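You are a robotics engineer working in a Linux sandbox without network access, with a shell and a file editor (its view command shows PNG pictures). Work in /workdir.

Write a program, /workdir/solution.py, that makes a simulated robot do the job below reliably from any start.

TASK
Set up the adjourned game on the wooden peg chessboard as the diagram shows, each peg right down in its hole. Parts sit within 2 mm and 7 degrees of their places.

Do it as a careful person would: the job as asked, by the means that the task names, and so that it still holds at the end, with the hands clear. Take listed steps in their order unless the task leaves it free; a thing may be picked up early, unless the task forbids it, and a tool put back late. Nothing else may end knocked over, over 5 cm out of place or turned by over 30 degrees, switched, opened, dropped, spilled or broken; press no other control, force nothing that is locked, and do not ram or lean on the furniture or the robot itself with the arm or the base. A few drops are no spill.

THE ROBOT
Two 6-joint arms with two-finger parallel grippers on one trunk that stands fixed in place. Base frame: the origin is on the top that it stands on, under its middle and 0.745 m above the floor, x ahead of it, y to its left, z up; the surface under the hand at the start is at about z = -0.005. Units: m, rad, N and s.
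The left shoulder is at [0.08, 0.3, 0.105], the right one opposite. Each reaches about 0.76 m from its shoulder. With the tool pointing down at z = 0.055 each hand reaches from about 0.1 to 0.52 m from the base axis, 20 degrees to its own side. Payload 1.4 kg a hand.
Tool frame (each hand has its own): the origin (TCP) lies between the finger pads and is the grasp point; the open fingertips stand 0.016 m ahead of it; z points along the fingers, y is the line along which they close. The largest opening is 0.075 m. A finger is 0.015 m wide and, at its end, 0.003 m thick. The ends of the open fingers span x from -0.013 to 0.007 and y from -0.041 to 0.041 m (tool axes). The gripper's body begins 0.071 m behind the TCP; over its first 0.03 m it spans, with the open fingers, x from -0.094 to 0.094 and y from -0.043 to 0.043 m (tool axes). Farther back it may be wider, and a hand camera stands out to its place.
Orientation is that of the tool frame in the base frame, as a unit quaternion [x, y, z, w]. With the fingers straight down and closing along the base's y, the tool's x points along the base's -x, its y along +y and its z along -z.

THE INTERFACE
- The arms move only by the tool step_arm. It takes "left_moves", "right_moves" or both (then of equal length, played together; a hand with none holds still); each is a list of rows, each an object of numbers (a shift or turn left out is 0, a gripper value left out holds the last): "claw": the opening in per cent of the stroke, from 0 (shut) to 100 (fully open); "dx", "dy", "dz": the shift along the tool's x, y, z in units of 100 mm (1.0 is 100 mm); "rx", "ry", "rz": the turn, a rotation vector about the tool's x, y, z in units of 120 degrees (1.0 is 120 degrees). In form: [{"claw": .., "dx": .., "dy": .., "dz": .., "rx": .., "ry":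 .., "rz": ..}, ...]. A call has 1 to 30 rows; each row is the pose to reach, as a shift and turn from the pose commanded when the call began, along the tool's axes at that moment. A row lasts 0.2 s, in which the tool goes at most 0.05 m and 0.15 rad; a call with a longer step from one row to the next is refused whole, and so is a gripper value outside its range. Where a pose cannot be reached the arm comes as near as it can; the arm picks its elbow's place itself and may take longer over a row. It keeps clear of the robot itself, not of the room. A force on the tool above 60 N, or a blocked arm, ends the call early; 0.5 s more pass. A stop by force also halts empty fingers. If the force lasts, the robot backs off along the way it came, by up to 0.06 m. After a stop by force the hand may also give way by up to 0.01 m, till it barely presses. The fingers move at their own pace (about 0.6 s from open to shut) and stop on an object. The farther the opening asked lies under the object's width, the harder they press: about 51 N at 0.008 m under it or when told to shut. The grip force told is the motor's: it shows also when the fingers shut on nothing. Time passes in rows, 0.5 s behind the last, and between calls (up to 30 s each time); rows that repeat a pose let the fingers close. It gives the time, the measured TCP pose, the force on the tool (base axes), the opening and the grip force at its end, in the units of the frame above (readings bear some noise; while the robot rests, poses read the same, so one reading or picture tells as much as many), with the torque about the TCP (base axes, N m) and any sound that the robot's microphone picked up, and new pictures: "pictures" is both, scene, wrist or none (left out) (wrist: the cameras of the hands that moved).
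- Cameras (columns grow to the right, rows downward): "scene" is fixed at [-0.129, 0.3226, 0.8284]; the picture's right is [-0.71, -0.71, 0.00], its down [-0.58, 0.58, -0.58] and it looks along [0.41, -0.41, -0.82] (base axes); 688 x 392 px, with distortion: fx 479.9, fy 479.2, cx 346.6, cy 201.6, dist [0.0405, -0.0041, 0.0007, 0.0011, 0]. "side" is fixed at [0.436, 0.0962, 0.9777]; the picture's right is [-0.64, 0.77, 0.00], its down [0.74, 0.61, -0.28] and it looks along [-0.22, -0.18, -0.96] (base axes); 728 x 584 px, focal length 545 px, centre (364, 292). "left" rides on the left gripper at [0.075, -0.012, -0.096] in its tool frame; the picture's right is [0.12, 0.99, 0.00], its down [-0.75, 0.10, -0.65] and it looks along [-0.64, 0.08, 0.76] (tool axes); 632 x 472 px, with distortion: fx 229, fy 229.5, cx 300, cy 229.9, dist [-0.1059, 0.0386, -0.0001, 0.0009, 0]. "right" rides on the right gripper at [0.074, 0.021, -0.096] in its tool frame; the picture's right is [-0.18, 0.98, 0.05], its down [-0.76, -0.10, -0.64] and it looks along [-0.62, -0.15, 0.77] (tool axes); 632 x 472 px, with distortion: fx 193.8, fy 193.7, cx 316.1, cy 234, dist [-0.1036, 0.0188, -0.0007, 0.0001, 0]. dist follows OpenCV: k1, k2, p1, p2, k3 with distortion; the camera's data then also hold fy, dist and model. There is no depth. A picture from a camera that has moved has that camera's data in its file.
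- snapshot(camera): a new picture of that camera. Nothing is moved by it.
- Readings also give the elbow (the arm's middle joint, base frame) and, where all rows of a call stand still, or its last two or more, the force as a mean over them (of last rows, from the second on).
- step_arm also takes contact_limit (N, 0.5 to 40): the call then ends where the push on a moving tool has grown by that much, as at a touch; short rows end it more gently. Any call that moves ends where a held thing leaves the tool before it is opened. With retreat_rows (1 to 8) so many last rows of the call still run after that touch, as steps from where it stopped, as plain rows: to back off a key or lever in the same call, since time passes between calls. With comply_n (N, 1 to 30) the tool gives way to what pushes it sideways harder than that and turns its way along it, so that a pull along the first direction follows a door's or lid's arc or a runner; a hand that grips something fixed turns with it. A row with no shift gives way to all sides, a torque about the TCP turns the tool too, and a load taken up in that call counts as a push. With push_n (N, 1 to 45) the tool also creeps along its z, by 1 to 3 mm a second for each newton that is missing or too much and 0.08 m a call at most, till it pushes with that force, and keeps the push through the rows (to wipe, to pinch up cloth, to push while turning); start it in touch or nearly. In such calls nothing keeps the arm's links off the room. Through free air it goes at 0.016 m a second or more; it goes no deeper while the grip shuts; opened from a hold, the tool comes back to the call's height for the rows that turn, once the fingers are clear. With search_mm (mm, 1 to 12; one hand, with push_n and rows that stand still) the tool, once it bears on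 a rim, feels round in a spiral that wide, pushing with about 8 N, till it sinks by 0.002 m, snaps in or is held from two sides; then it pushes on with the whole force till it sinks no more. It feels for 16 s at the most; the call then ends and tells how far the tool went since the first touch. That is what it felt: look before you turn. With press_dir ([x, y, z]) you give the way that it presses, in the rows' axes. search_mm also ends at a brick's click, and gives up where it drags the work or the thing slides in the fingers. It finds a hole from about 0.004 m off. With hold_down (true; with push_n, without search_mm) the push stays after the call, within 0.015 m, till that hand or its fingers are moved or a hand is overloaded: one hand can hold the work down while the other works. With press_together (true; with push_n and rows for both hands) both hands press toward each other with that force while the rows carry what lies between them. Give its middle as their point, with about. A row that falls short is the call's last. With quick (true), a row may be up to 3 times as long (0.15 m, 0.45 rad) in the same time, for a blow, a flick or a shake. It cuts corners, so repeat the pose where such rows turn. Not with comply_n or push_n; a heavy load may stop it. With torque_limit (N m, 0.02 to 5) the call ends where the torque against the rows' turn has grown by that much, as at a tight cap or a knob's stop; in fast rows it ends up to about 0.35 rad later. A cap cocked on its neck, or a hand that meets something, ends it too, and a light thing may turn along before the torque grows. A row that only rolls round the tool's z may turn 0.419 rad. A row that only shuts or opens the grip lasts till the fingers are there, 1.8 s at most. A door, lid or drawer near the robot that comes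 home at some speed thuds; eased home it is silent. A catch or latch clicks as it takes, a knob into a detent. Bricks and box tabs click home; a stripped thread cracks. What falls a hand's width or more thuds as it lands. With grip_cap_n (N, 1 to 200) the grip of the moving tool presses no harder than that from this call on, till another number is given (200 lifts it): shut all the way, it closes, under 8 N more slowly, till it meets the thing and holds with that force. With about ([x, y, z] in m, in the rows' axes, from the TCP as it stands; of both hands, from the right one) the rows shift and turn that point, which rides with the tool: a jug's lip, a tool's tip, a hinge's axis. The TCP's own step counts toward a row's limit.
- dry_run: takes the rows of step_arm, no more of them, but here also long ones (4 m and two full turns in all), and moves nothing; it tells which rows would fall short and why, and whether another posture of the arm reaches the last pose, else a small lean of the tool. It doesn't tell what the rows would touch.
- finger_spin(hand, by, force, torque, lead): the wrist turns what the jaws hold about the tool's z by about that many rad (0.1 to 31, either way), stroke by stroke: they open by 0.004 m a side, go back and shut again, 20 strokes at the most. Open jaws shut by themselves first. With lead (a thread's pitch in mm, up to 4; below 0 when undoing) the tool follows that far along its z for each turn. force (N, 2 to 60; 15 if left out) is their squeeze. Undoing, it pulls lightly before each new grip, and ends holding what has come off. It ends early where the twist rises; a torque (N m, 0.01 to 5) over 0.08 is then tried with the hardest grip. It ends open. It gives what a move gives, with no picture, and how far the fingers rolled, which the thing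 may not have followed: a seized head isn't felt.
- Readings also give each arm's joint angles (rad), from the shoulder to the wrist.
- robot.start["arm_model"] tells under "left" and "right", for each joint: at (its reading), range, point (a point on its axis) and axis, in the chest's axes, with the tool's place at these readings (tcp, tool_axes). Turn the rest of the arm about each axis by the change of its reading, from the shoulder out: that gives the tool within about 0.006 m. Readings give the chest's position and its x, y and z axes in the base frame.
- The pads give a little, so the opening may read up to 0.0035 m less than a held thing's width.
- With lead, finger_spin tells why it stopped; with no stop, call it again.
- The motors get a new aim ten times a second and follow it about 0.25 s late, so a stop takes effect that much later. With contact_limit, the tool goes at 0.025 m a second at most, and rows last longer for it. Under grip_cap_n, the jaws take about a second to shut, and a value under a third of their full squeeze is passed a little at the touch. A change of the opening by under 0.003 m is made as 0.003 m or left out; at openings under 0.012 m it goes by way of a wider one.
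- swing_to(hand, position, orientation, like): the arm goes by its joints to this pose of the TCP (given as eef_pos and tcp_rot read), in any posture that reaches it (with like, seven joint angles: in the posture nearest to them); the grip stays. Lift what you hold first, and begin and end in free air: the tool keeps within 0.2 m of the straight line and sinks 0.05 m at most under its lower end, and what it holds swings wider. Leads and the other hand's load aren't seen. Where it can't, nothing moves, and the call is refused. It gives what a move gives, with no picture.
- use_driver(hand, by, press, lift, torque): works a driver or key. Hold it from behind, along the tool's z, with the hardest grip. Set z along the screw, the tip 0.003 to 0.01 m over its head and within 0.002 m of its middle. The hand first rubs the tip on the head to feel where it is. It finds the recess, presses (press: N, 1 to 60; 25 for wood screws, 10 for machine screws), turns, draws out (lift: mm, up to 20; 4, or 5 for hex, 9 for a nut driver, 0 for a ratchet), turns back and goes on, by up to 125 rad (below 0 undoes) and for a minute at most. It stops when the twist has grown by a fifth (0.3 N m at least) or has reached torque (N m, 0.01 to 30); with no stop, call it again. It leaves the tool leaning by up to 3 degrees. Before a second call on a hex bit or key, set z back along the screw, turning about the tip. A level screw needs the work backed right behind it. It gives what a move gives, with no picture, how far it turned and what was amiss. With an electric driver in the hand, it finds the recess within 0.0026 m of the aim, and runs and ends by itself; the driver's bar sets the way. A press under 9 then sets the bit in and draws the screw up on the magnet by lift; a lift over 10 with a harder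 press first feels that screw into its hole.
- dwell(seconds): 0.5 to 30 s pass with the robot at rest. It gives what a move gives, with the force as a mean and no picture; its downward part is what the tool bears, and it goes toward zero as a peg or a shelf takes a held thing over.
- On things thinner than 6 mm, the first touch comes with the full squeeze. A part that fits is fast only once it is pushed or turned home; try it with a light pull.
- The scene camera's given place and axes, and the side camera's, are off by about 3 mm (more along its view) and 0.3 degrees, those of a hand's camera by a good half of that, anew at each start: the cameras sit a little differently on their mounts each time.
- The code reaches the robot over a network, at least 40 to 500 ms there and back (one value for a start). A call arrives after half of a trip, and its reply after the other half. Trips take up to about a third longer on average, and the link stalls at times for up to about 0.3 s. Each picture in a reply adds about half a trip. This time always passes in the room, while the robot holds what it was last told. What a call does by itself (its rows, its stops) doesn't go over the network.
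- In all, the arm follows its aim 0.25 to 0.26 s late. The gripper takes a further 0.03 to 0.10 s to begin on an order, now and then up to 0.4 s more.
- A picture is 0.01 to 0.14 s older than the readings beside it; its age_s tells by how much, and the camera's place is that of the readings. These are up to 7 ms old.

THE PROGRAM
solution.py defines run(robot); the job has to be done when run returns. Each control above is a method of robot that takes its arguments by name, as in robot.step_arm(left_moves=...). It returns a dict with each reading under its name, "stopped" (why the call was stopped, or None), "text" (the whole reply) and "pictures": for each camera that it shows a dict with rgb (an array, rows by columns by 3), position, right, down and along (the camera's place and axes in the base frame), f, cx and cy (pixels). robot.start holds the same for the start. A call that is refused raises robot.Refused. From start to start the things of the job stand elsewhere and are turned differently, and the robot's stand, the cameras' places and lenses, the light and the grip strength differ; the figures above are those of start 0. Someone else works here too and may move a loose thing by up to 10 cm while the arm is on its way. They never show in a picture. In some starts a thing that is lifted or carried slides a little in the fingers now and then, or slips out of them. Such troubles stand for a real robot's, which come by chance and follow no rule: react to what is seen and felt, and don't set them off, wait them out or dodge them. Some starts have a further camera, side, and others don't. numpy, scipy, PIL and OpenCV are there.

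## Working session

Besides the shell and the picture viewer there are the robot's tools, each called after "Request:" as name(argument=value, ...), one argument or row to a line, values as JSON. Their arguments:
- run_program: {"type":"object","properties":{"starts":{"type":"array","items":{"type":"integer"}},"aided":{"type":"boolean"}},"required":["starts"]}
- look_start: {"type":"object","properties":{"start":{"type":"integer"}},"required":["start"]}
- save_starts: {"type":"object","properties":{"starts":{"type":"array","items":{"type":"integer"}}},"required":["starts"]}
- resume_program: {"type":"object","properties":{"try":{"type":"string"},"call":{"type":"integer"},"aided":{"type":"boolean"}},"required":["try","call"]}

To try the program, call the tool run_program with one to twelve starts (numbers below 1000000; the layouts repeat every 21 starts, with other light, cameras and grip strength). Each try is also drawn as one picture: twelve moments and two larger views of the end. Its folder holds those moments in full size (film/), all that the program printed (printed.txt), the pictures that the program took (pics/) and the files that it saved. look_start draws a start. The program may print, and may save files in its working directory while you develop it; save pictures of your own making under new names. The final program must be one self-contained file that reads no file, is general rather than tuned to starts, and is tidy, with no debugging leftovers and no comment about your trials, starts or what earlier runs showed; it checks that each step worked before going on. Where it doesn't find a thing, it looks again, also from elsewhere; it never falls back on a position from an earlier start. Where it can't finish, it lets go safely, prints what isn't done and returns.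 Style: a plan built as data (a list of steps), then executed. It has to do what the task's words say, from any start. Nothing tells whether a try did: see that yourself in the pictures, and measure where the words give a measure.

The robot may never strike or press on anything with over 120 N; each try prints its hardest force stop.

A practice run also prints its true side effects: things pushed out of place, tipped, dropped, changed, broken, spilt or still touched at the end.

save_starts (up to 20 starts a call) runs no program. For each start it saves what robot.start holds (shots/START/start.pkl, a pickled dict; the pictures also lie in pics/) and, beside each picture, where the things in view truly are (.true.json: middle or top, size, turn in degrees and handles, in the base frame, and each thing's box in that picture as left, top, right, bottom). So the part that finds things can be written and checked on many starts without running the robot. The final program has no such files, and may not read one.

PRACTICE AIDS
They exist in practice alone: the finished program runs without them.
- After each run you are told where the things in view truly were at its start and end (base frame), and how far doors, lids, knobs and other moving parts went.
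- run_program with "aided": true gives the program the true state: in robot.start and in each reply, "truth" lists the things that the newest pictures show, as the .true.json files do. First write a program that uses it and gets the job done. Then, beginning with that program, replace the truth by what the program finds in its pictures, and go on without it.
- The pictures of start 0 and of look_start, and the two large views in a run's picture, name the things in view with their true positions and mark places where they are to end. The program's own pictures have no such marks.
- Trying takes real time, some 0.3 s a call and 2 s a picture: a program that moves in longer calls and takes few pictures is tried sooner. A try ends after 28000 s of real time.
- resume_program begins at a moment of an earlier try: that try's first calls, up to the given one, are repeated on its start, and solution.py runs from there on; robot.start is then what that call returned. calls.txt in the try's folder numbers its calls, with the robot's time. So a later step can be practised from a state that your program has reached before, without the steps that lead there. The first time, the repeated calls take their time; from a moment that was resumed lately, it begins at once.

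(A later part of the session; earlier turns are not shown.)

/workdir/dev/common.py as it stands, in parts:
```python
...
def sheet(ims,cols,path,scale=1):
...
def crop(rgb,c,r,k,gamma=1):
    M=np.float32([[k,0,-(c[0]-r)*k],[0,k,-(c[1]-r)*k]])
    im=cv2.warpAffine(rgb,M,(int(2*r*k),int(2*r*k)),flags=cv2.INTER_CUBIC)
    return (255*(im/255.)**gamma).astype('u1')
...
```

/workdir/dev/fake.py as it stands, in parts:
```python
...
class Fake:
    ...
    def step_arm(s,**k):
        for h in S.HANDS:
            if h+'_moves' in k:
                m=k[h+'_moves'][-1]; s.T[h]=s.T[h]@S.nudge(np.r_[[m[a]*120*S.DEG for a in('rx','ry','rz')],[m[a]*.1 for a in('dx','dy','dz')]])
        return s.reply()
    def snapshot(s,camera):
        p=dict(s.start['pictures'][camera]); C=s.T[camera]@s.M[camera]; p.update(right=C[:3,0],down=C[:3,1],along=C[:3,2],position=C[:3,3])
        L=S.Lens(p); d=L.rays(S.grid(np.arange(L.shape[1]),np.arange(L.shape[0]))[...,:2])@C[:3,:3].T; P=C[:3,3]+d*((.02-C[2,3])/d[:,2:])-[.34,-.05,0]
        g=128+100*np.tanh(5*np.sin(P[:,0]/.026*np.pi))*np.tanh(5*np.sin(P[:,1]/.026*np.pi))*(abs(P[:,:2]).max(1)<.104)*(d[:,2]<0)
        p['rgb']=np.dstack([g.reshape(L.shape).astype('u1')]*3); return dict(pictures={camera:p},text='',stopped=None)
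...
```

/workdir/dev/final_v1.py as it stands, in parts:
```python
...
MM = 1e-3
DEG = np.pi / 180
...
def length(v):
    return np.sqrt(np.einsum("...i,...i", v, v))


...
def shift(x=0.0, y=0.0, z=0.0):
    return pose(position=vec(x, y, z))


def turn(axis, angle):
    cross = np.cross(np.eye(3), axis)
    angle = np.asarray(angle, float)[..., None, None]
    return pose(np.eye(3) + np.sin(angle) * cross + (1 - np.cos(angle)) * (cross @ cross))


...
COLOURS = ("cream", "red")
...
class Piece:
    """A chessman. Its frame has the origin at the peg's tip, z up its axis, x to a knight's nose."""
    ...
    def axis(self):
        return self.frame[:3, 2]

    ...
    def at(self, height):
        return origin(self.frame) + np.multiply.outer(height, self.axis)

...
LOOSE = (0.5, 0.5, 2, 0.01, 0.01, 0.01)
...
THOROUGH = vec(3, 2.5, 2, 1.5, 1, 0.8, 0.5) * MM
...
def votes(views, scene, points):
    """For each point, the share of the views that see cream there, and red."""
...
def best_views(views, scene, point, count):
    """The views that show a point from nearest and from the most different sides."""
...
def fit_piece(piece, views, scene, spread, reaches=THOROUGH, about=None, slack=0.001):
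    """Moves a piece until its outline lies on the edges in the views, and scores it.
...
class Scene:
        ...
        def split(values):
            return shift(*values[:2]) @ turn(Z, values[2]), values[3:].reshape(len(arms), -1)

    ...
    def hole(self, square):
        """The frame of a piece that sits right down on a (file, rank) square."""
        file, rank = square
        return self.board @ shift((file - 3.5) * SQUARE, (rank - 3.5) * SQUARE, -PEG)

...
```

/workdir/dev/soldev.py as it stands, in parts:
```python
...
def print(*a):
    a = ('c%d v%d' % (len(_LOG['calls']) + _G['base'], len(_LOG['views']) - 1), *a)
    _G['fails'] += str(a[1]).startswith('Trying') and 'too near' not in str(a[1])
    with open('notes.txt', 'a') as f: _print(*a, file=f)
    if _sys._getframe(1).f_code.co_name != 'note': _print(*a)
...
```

```bash
cd /workdir
cat > solution.py <<'E'
def run(robot):
    robot.snapshot(camera="left")
    for dz in (0.03,0.05,0.12,0.2,0.2,0.2,0,0):
        r=robot.step_arm(left_moves=[dict(dz=-dz/2),dict(dz=-dz)],pictures="wrist")
        print(r["time_s"],r["left_eef_pos"],r["left_grip_width"],r["left_grip_force"],r["stopped"])
E
```

```text
(no output)
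```

Request:
resume_program(
  try="023_start124",
  call=688,
)

```text
start 124: the program ran to its end; ended at 914 s after 9 calls; force stops 0; side effects: none; picture: runs/028_start124/film.png
truly, at the start (base frame, m): wooden peg chessboard middle [0.318, -0.014, 0.005], turned -94.0 degrees; cream peg king middle [0.535, 0.235, 0.002], turned 108.0 degrees; cream peg queen middle [0.059, 0.165, 0.002], turned -79.0 degrees; cream peg rook middle [0.26, 0.241, 0.016], turned -21.0 degrees; cream peg bishop middle [0.109, 0.005, 0.019], turned -71.0 degrees; cream peg knight middle [0.443, 0.133, 0.017], turned -36.0 degrees; cream peg pawn middle [0.46, 0.274, 0.013], turned 94.0 degrees; cream peg pawn middle [0.136, 0.068, 0.013], turned 0.0 degrees; cream peg pawn middle [0.119, 0.118, 0.013], turned -78.0 degrees; red peg king middle [0.4, -0.183, 0.002], turned 165.0 degrees; red peg queen middle [0.113, -0.15, 0.002], turned -77.0 degrees; red peg rook middle [0.342, -0.349, 0.016], turned 96.0 degrees; red peg bishop middle [0.215, -0.275, 0.019], turned 150.0 degrees; red peg knight middle [0.416, -0.246, 0.017], turned 96.0 degrees; red peg pawn middle [0.137, -0.045, 0.013], turned -122.0 degrees; red peg pawn middle [0.137, -0.21, 0.013], turned -111.0 degrees
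truly, at the end (base frame, m): wooden peg chessboard middle [0.318, -0.014, 0.005], turned -94.0 degrees; cream peg king middle [0.535, 0.235, 0.002], turned 108.0 degrees; cream peg queen middle [0.021, 0.159, 0.002], turned -86.0 degrees; cream peg rook middle [0.226, -0.021, 0.029], turned 9.0 degrees; cream peg bishop middle [0.283, 0.053, 0.032], turned -134.0 degrees; cream peg knight middle [0.33, -0.028, 0.03], turned -94.0 degrees; cream peg pawn middle [0.311, 0.078, 0.026], turned 62.0 degrees; cream peg pawn middle [0.273, -0.102, 0.026], turned 7.0 degrees; cream peg pawn middle [0.25, -0.048, 0.026], turned -21.0 degrees; red peg king middle [0.4, -0.183, 0.002], turned 165.0 degrees; red peg queen middle [0.113, -0.15, 0.002], turned -77.0 degrees; red peg rook middle [0.406, -0.059, 0.029], turned 131.0 degrees; red peg bishop middle [0.333, 0.024, 0.032], turned -137.0 degrees; red peg knight middle [0.354, -0.056, 0.03], turned -95.0 degrees; red peg pawn middle [0.363, 0.074, 0.026], turned -40.0 degrees; red peg pawn middle [0.324, -0.106, 0.026], turned -32.0 degrees
906.4 [0.0331, 0.1533, 0.0143] 0.0138 7.8 None
907.4 [0.0333, 0.1535, 0.0165] 0.0138 7.7 None
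908.4 [0.0328, 0.1538, 0.0289] 0.0138 7.8 None
909.4 [0.0321, 0.1544, 0.0477] 0.0138 7.9 None
910.6 [0.0324, 0.1553, 0.0688] 0.0 35.9 stopped in row 2 (left hand): the held thing left the tool; the commanded pose is now the measured one
911.6 [0.0323, 0.1549, 0.0857] 0.0 38.2 None
912.6 [0.0322, 0.1548, 0.0857] 0.0 37.8 None
913.6 [0.0322, 0.1548, 0.0857] 0.0 37.3 None
```

Request:
resume_program(
  try="022_start2",
  call=783,
)

```text
start 2: the program ran to its end; ended at 1141 s after 9 calls; force stops 0; side effects: none; picture: runs/029_start2/film.png
truly, at the start (base frame, m): wooden peg chessboard middle [0.348, -0.081, 0.01], turned -98.0 degrees; cream peg king middle [0.35, 0.189, 0.007], turned -68.0 degrees; cream peg queen middle [0.399, 0.186, 0.007], turned 167.0 degrees; cream peg rook middle [0.484, 0.096, 0.021], turned -77.0 degrees; cream peg bishop middle [0.447, 0.139, 0.024], turned 46.0 degrees; cream peg knight middle [0.189, 0.152, 0.022], turned 87.0 degrees; cream peg pawn middle [0.445, 0.211, 0.018], turned -127.0 degrees; cream peg pawn middle [0.215, 0.079, 0.018], turned 99.0 degrees; cream peg pawn middle [0.18, 0.03, 0.018], turned 126.0 degrees; red peg king middle [0.335, -0.333, 0.007], turned 83.0 degrees; red peg queen middle [0.114, -0.039, 0.007], turned -17.0 degrees; red peg rook middle [0.334, -0.213, 0.015], turned -16.0 degrees; red peg bishop middle [0.264, -0.414, 0.024], turned 57.0 degrees; red peg knight middle [0.488, -0.237, 0.022], turned -130.0 degrees; red peg pawn middle [0.455, -0.359, 0.018], turned -104.0 degrees; red peg pawn middle [0.14, -0.197, 0.018], turned 54.0 degrees
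truly, at the end (base frame, m): wooden peg chessboard middle [0.348, -0.081, 0.01], turned -98.0 degrees; cream peg king middle [0.35, 0.189, 0.007], turned -68.0 degrees; cream peg queen middle [0.311, -0.062, 0.04], turned -23.0 degrees; cream peg rook middle [0.256, -0.081, 0.034], turned -115.0 degrees; cream peg bishop middle [0.318, -0.011, 0.037], turned 25.0 degrees; cream peg knight middle [0.359, -0.095, 0.035], turned -98.0 degrees; cream peg pawn middle [0.347, 0.011, 0.031], turned -90.0 degrees; cream peg pawn middle [0.278, -0.11, 0.031], turned 110.0 degrees; cream peg pawn middle [0.297, -0.166, 0.031], turned 127.0 degrees; red peg king middle [0.335, -0.333, 0.007], turned 83.0 degrees; red peg queen middle [0.121, -0.037, 0.007], turned -31.0 degrees; red peg rook middle [0.433, -0.131, 0.034], turned -78.0 degrees; red peg bishop middle [0.366, -0.044, 0.037], turned -8.0 degrees; red peg knight middle [0.382, -0.124, 0.035], turned -98.0 degrees; red peg pawn middle [0.404, -0.154, 0.031], turned -74.0 degrees; red peg pawn middle [0.398, 0.005, 0.031], turned -16.0 degrees
1131.6 [0.095, -0.0756, 0.0246] 0.0136 11.0 None
1132.8 [0.0952, -0.0741, 0.0256] 0.0136 11.2 None
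1134.0 [0.095, -0.0706, 0.0372] 0.0136 10.9 None
1135.8 [0.0953, -0.0671, 0.0584] 0.0 0.0 stopped in row 2 (left hand): the held thing left the tool; the commanded pose is now the measured one
1136.8 [0.0949, -0.0655, 0.0607] 0.0 0.0 stopped in row 1 (left hand): the held thing left the tool; the commanded pose is now the measured one
1138.0 [0.0951, -0.0605, 0.071] 0.0 0.0 None
1139.2 [0.0951, -0.0608, 0.0714] 0.0 0.0 None
1140.3 [0.0951, -0.0608, 0.0714] 0.0 0.1 None
```

```bash
cd /workdir; cp dev/final_v1.py solution.py; cd dev; python - <<E
from common import *
import os
I=[]
for r in ('028_start124','029_start2'):
    F=sorted(glob.glob(f'../runs/{r}/pics/*left.png'),key=lambda f:int(os.path.basename(f).split('_')[0]))[-9:]
    for f in [F[0],F[2],F[3],F[4]]:
        I.append(crop(cv2.imread(f)[...,::-1].copy(),(320,185),75,2.3,.7))
sheet(I,4,'../v/a.png')
E
```

```text
(no output)
```

View /workdir/v/a.png

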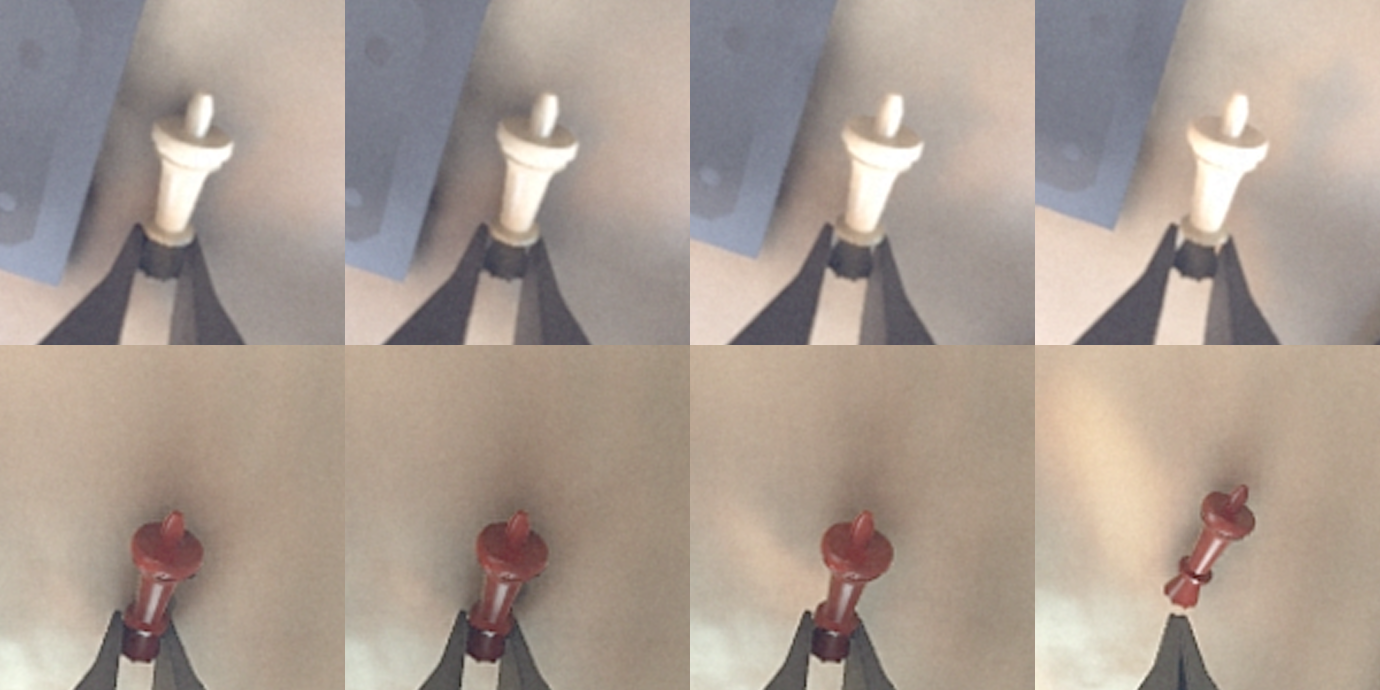

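```bash
cd /workdir/dev
python - <<'E'
s=open('pawn.py').read()
head=s[:s.index("    out=[]")]
body='''    out={}
    K=dict(K='king',Q='queen',R='rook',B='bishop',N='knight',P='pawn')
    P={n:Piece(c,K[n[0]],sc.hole(('abcdefgh'.index(n[1]),int(n[2])-1))) for c,L in(('cream','Kg1 Qd3 Re1 Bb3 Ne5 Pa4 Pf2 Ph3'),('red','Kh8 Qc7 Rf8 Bc5 Nf6 Pa6 Pg7 Ph5')) for n in L.split()}
    sc.pieces=list(P.values())
    for n,t in P.items():
        N=best_views([v for v in V if votes([v],sc,t.at(np.array([.012,.02,.03])))[:,COLOURS.index(t.colour)].mean()>.4],sc,t.middle,6)
        if not N: out[n]=(99,99,0,0); continue
        f=fit_piece(replace(t,frame=t.frame@shift(z=.003)@turn(X,4*DEG)),N,sc,LOOSE,np.r_[THOROUGH[:2],THOROUGH],slack=2e-4)
        out[n]=(length(f.middle-t.middle)/MM,np.degrees(np.arccos(f.axis[2])),f.score,len(N))
    A=np.array(list(out.values())); print(s,'max %.1f mm %.0f deg, least score %.2f'%(A[:,0].max(),A[:,1].max(),A[:,2].min()),{n:np.round(v,2).tolist() for n,v in out.items() if v[0]>2 or v[1]>7 or v[2]<.2})
'''
open('all16.py','w').write(head+body)
E
NP=22 timeout 550 python all16.py 027; cd ..; cmp solution.py dev/final_v1.py && cmp solution.py runs/027_start966041/solution.py && echo "solution.py is the tested file"
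```

```text
126033 max 99.0 mm 99 deg, least score 0.00 {'Kg1': [99, 99, 0, 0], 'Qd3': [99, 99, 0, 0], 'Ph3': [1.94, 11.18, 0.41, 2.0]}
231034 max 4.2 mm 4 deg, least score 0.51 {'Kg1': [4.19, 1.83, 0.68, 1.0]}
336035 max 7.5 mm 4 deg, least score 0.44 {'Kg1': [7.46, 3.7, 0.47, 1.0], 'Ph3': [2.37, 0.93, 0.49, 2.0]}
441036 max 1.7 mm 4 deg, least score 0.37 {}
546037 max 1.1 mm 5 deg, least score 0.38 {}
651038 max 1.6 mm 4 deg, least score 0.43 {}
756039 max 1.6 mm 2 deg, least score 0.42 {}
861040 max 2.2 mm 1 deg, least score 0.36 {'Ph3': [2.24, 1.24, 0.48, 6.0]}
966041 max 1.6 mm 2 deg, least score 0.42 {}
solution.py is the tested file
```

```bash
cd /workdir/dev; python - <<'E'
from common import *
I=[cv2.imread(f'../runs/027_start{s}/film.png')[600:,:,::-1].copy() for s in(231034,336035,861040)]
sheet(I,1,'../v/a.png',1.4)
for l in open('end027.txt'):
    s,b=l.split('|')[:2]; b=np.array(b.split(),float); a=np.radians(b[3]); R=np.array([[np.cos(a),-np.sin(a)],[np.sin(a),np.cos(a)]])
    if s in('231034','336035','861040'): print(s,'Kg1',np.round(b[:2]+R@np.array([2.5,-3.5])*26,1),b[2]+34,'Ph3',np.round(b[:2]+R@np.array([3.5,-1.5])*26,1),b[2]+21.5)
E
```

```text
231034 Kg1 [ 245.9 -120.4] 38.0 Ph3 [ 297.4 -147.3] 25.5
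336035 Kg1 [ 251.9 -257. ] 37.0 Ph3 [ 307.  -275.5] 24.5
861040 Kg1 [222.7 -72.5] 39.0 Ph3 [ 272.7 -102.1] 26.5
```

View /workdir/v/a.png

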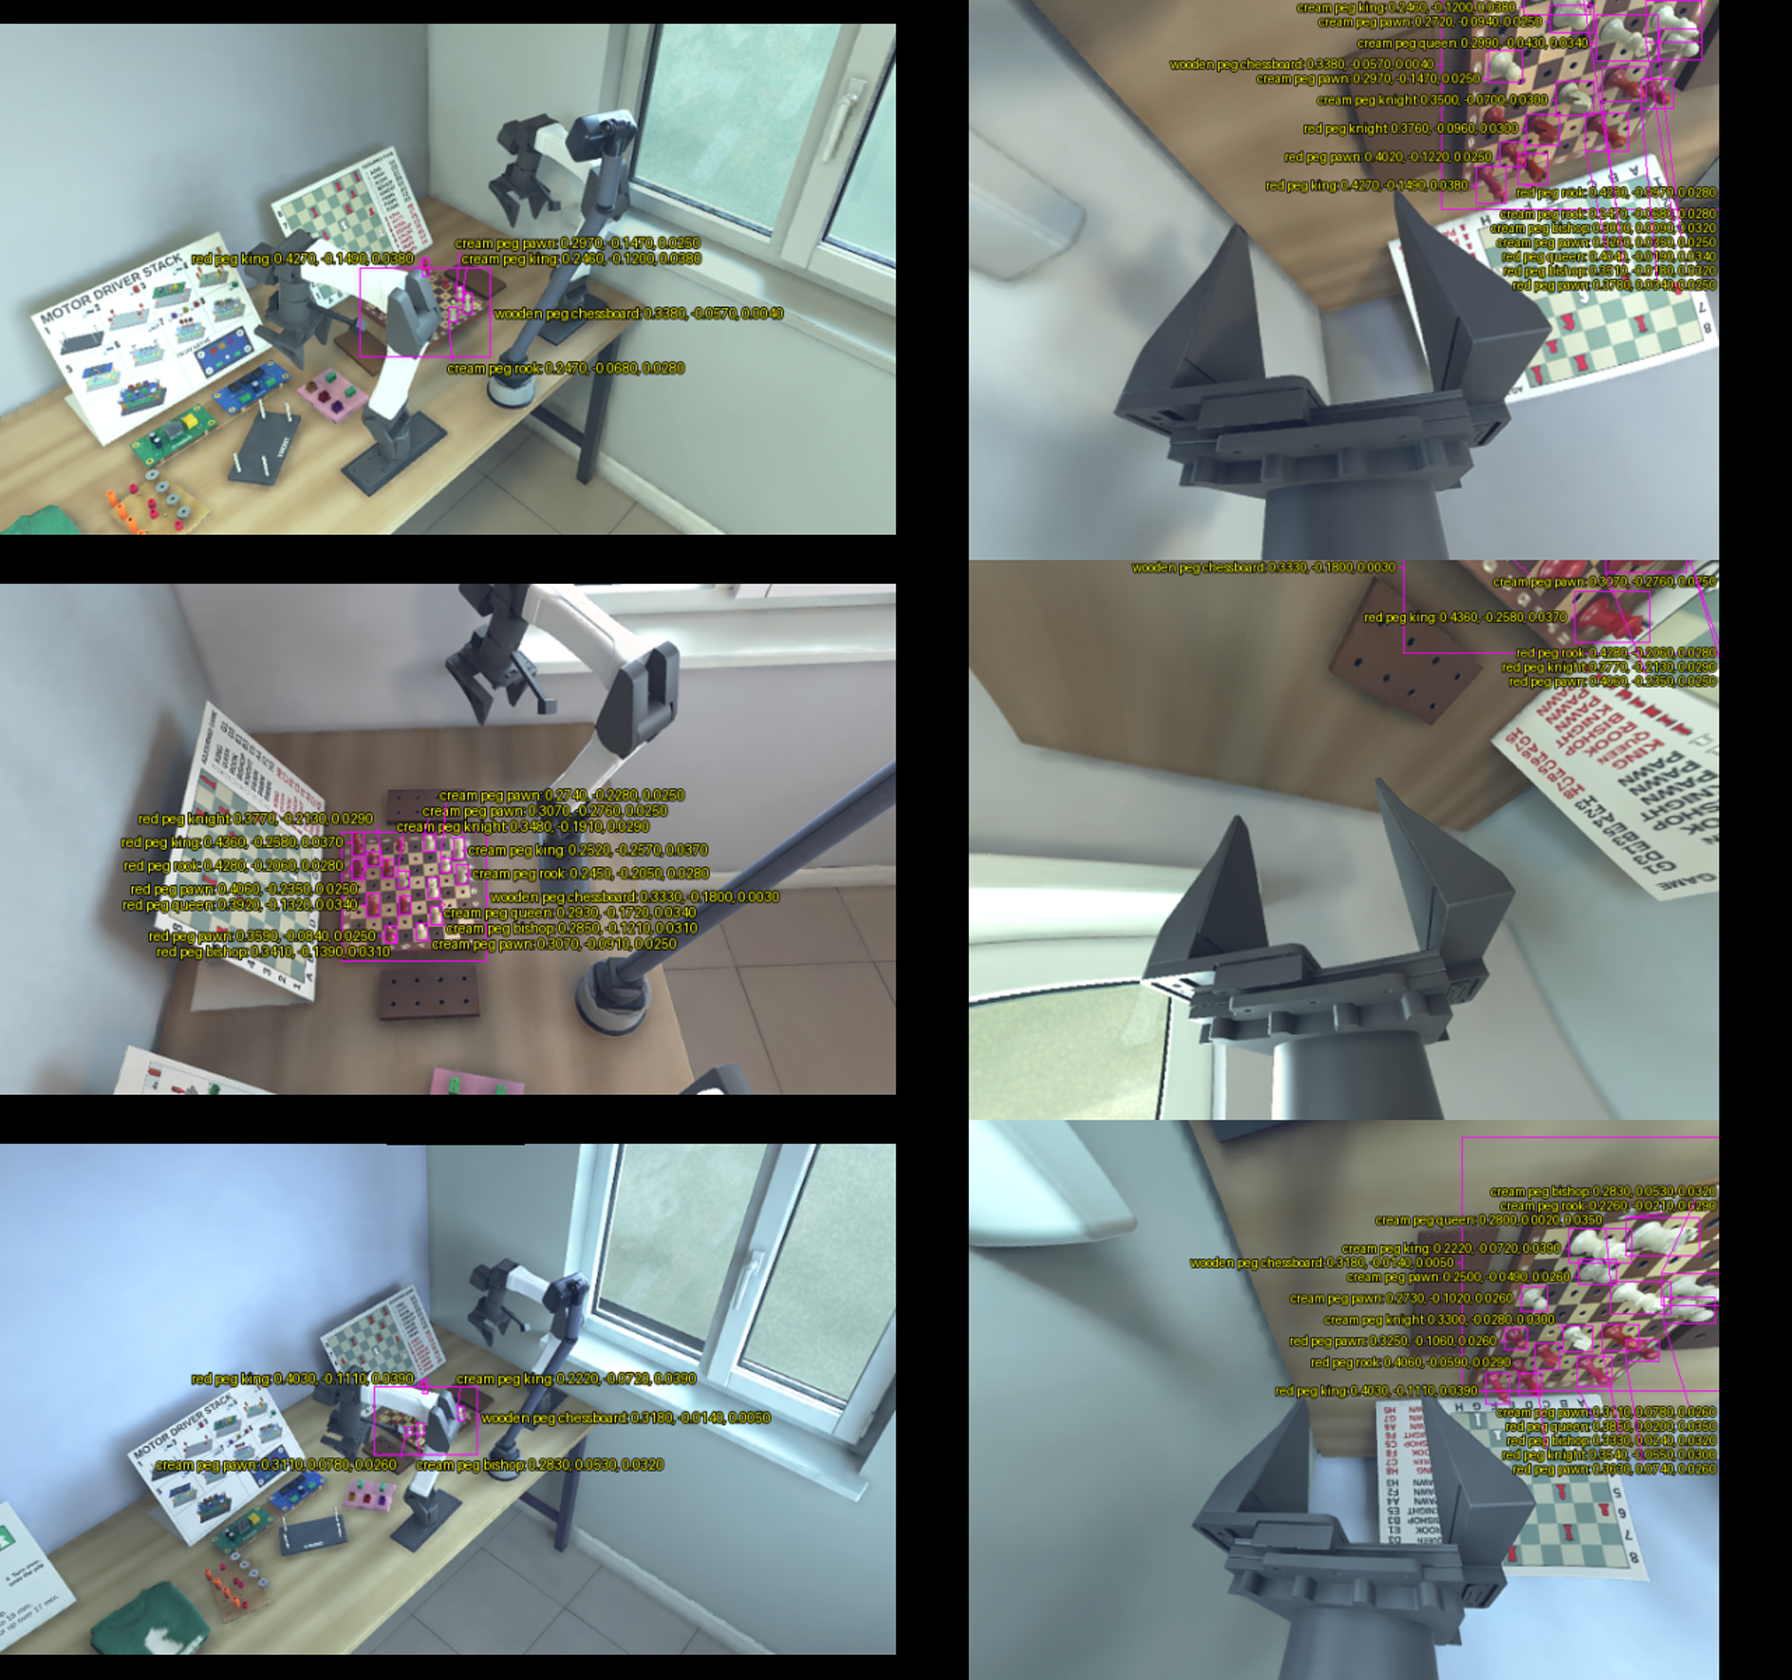

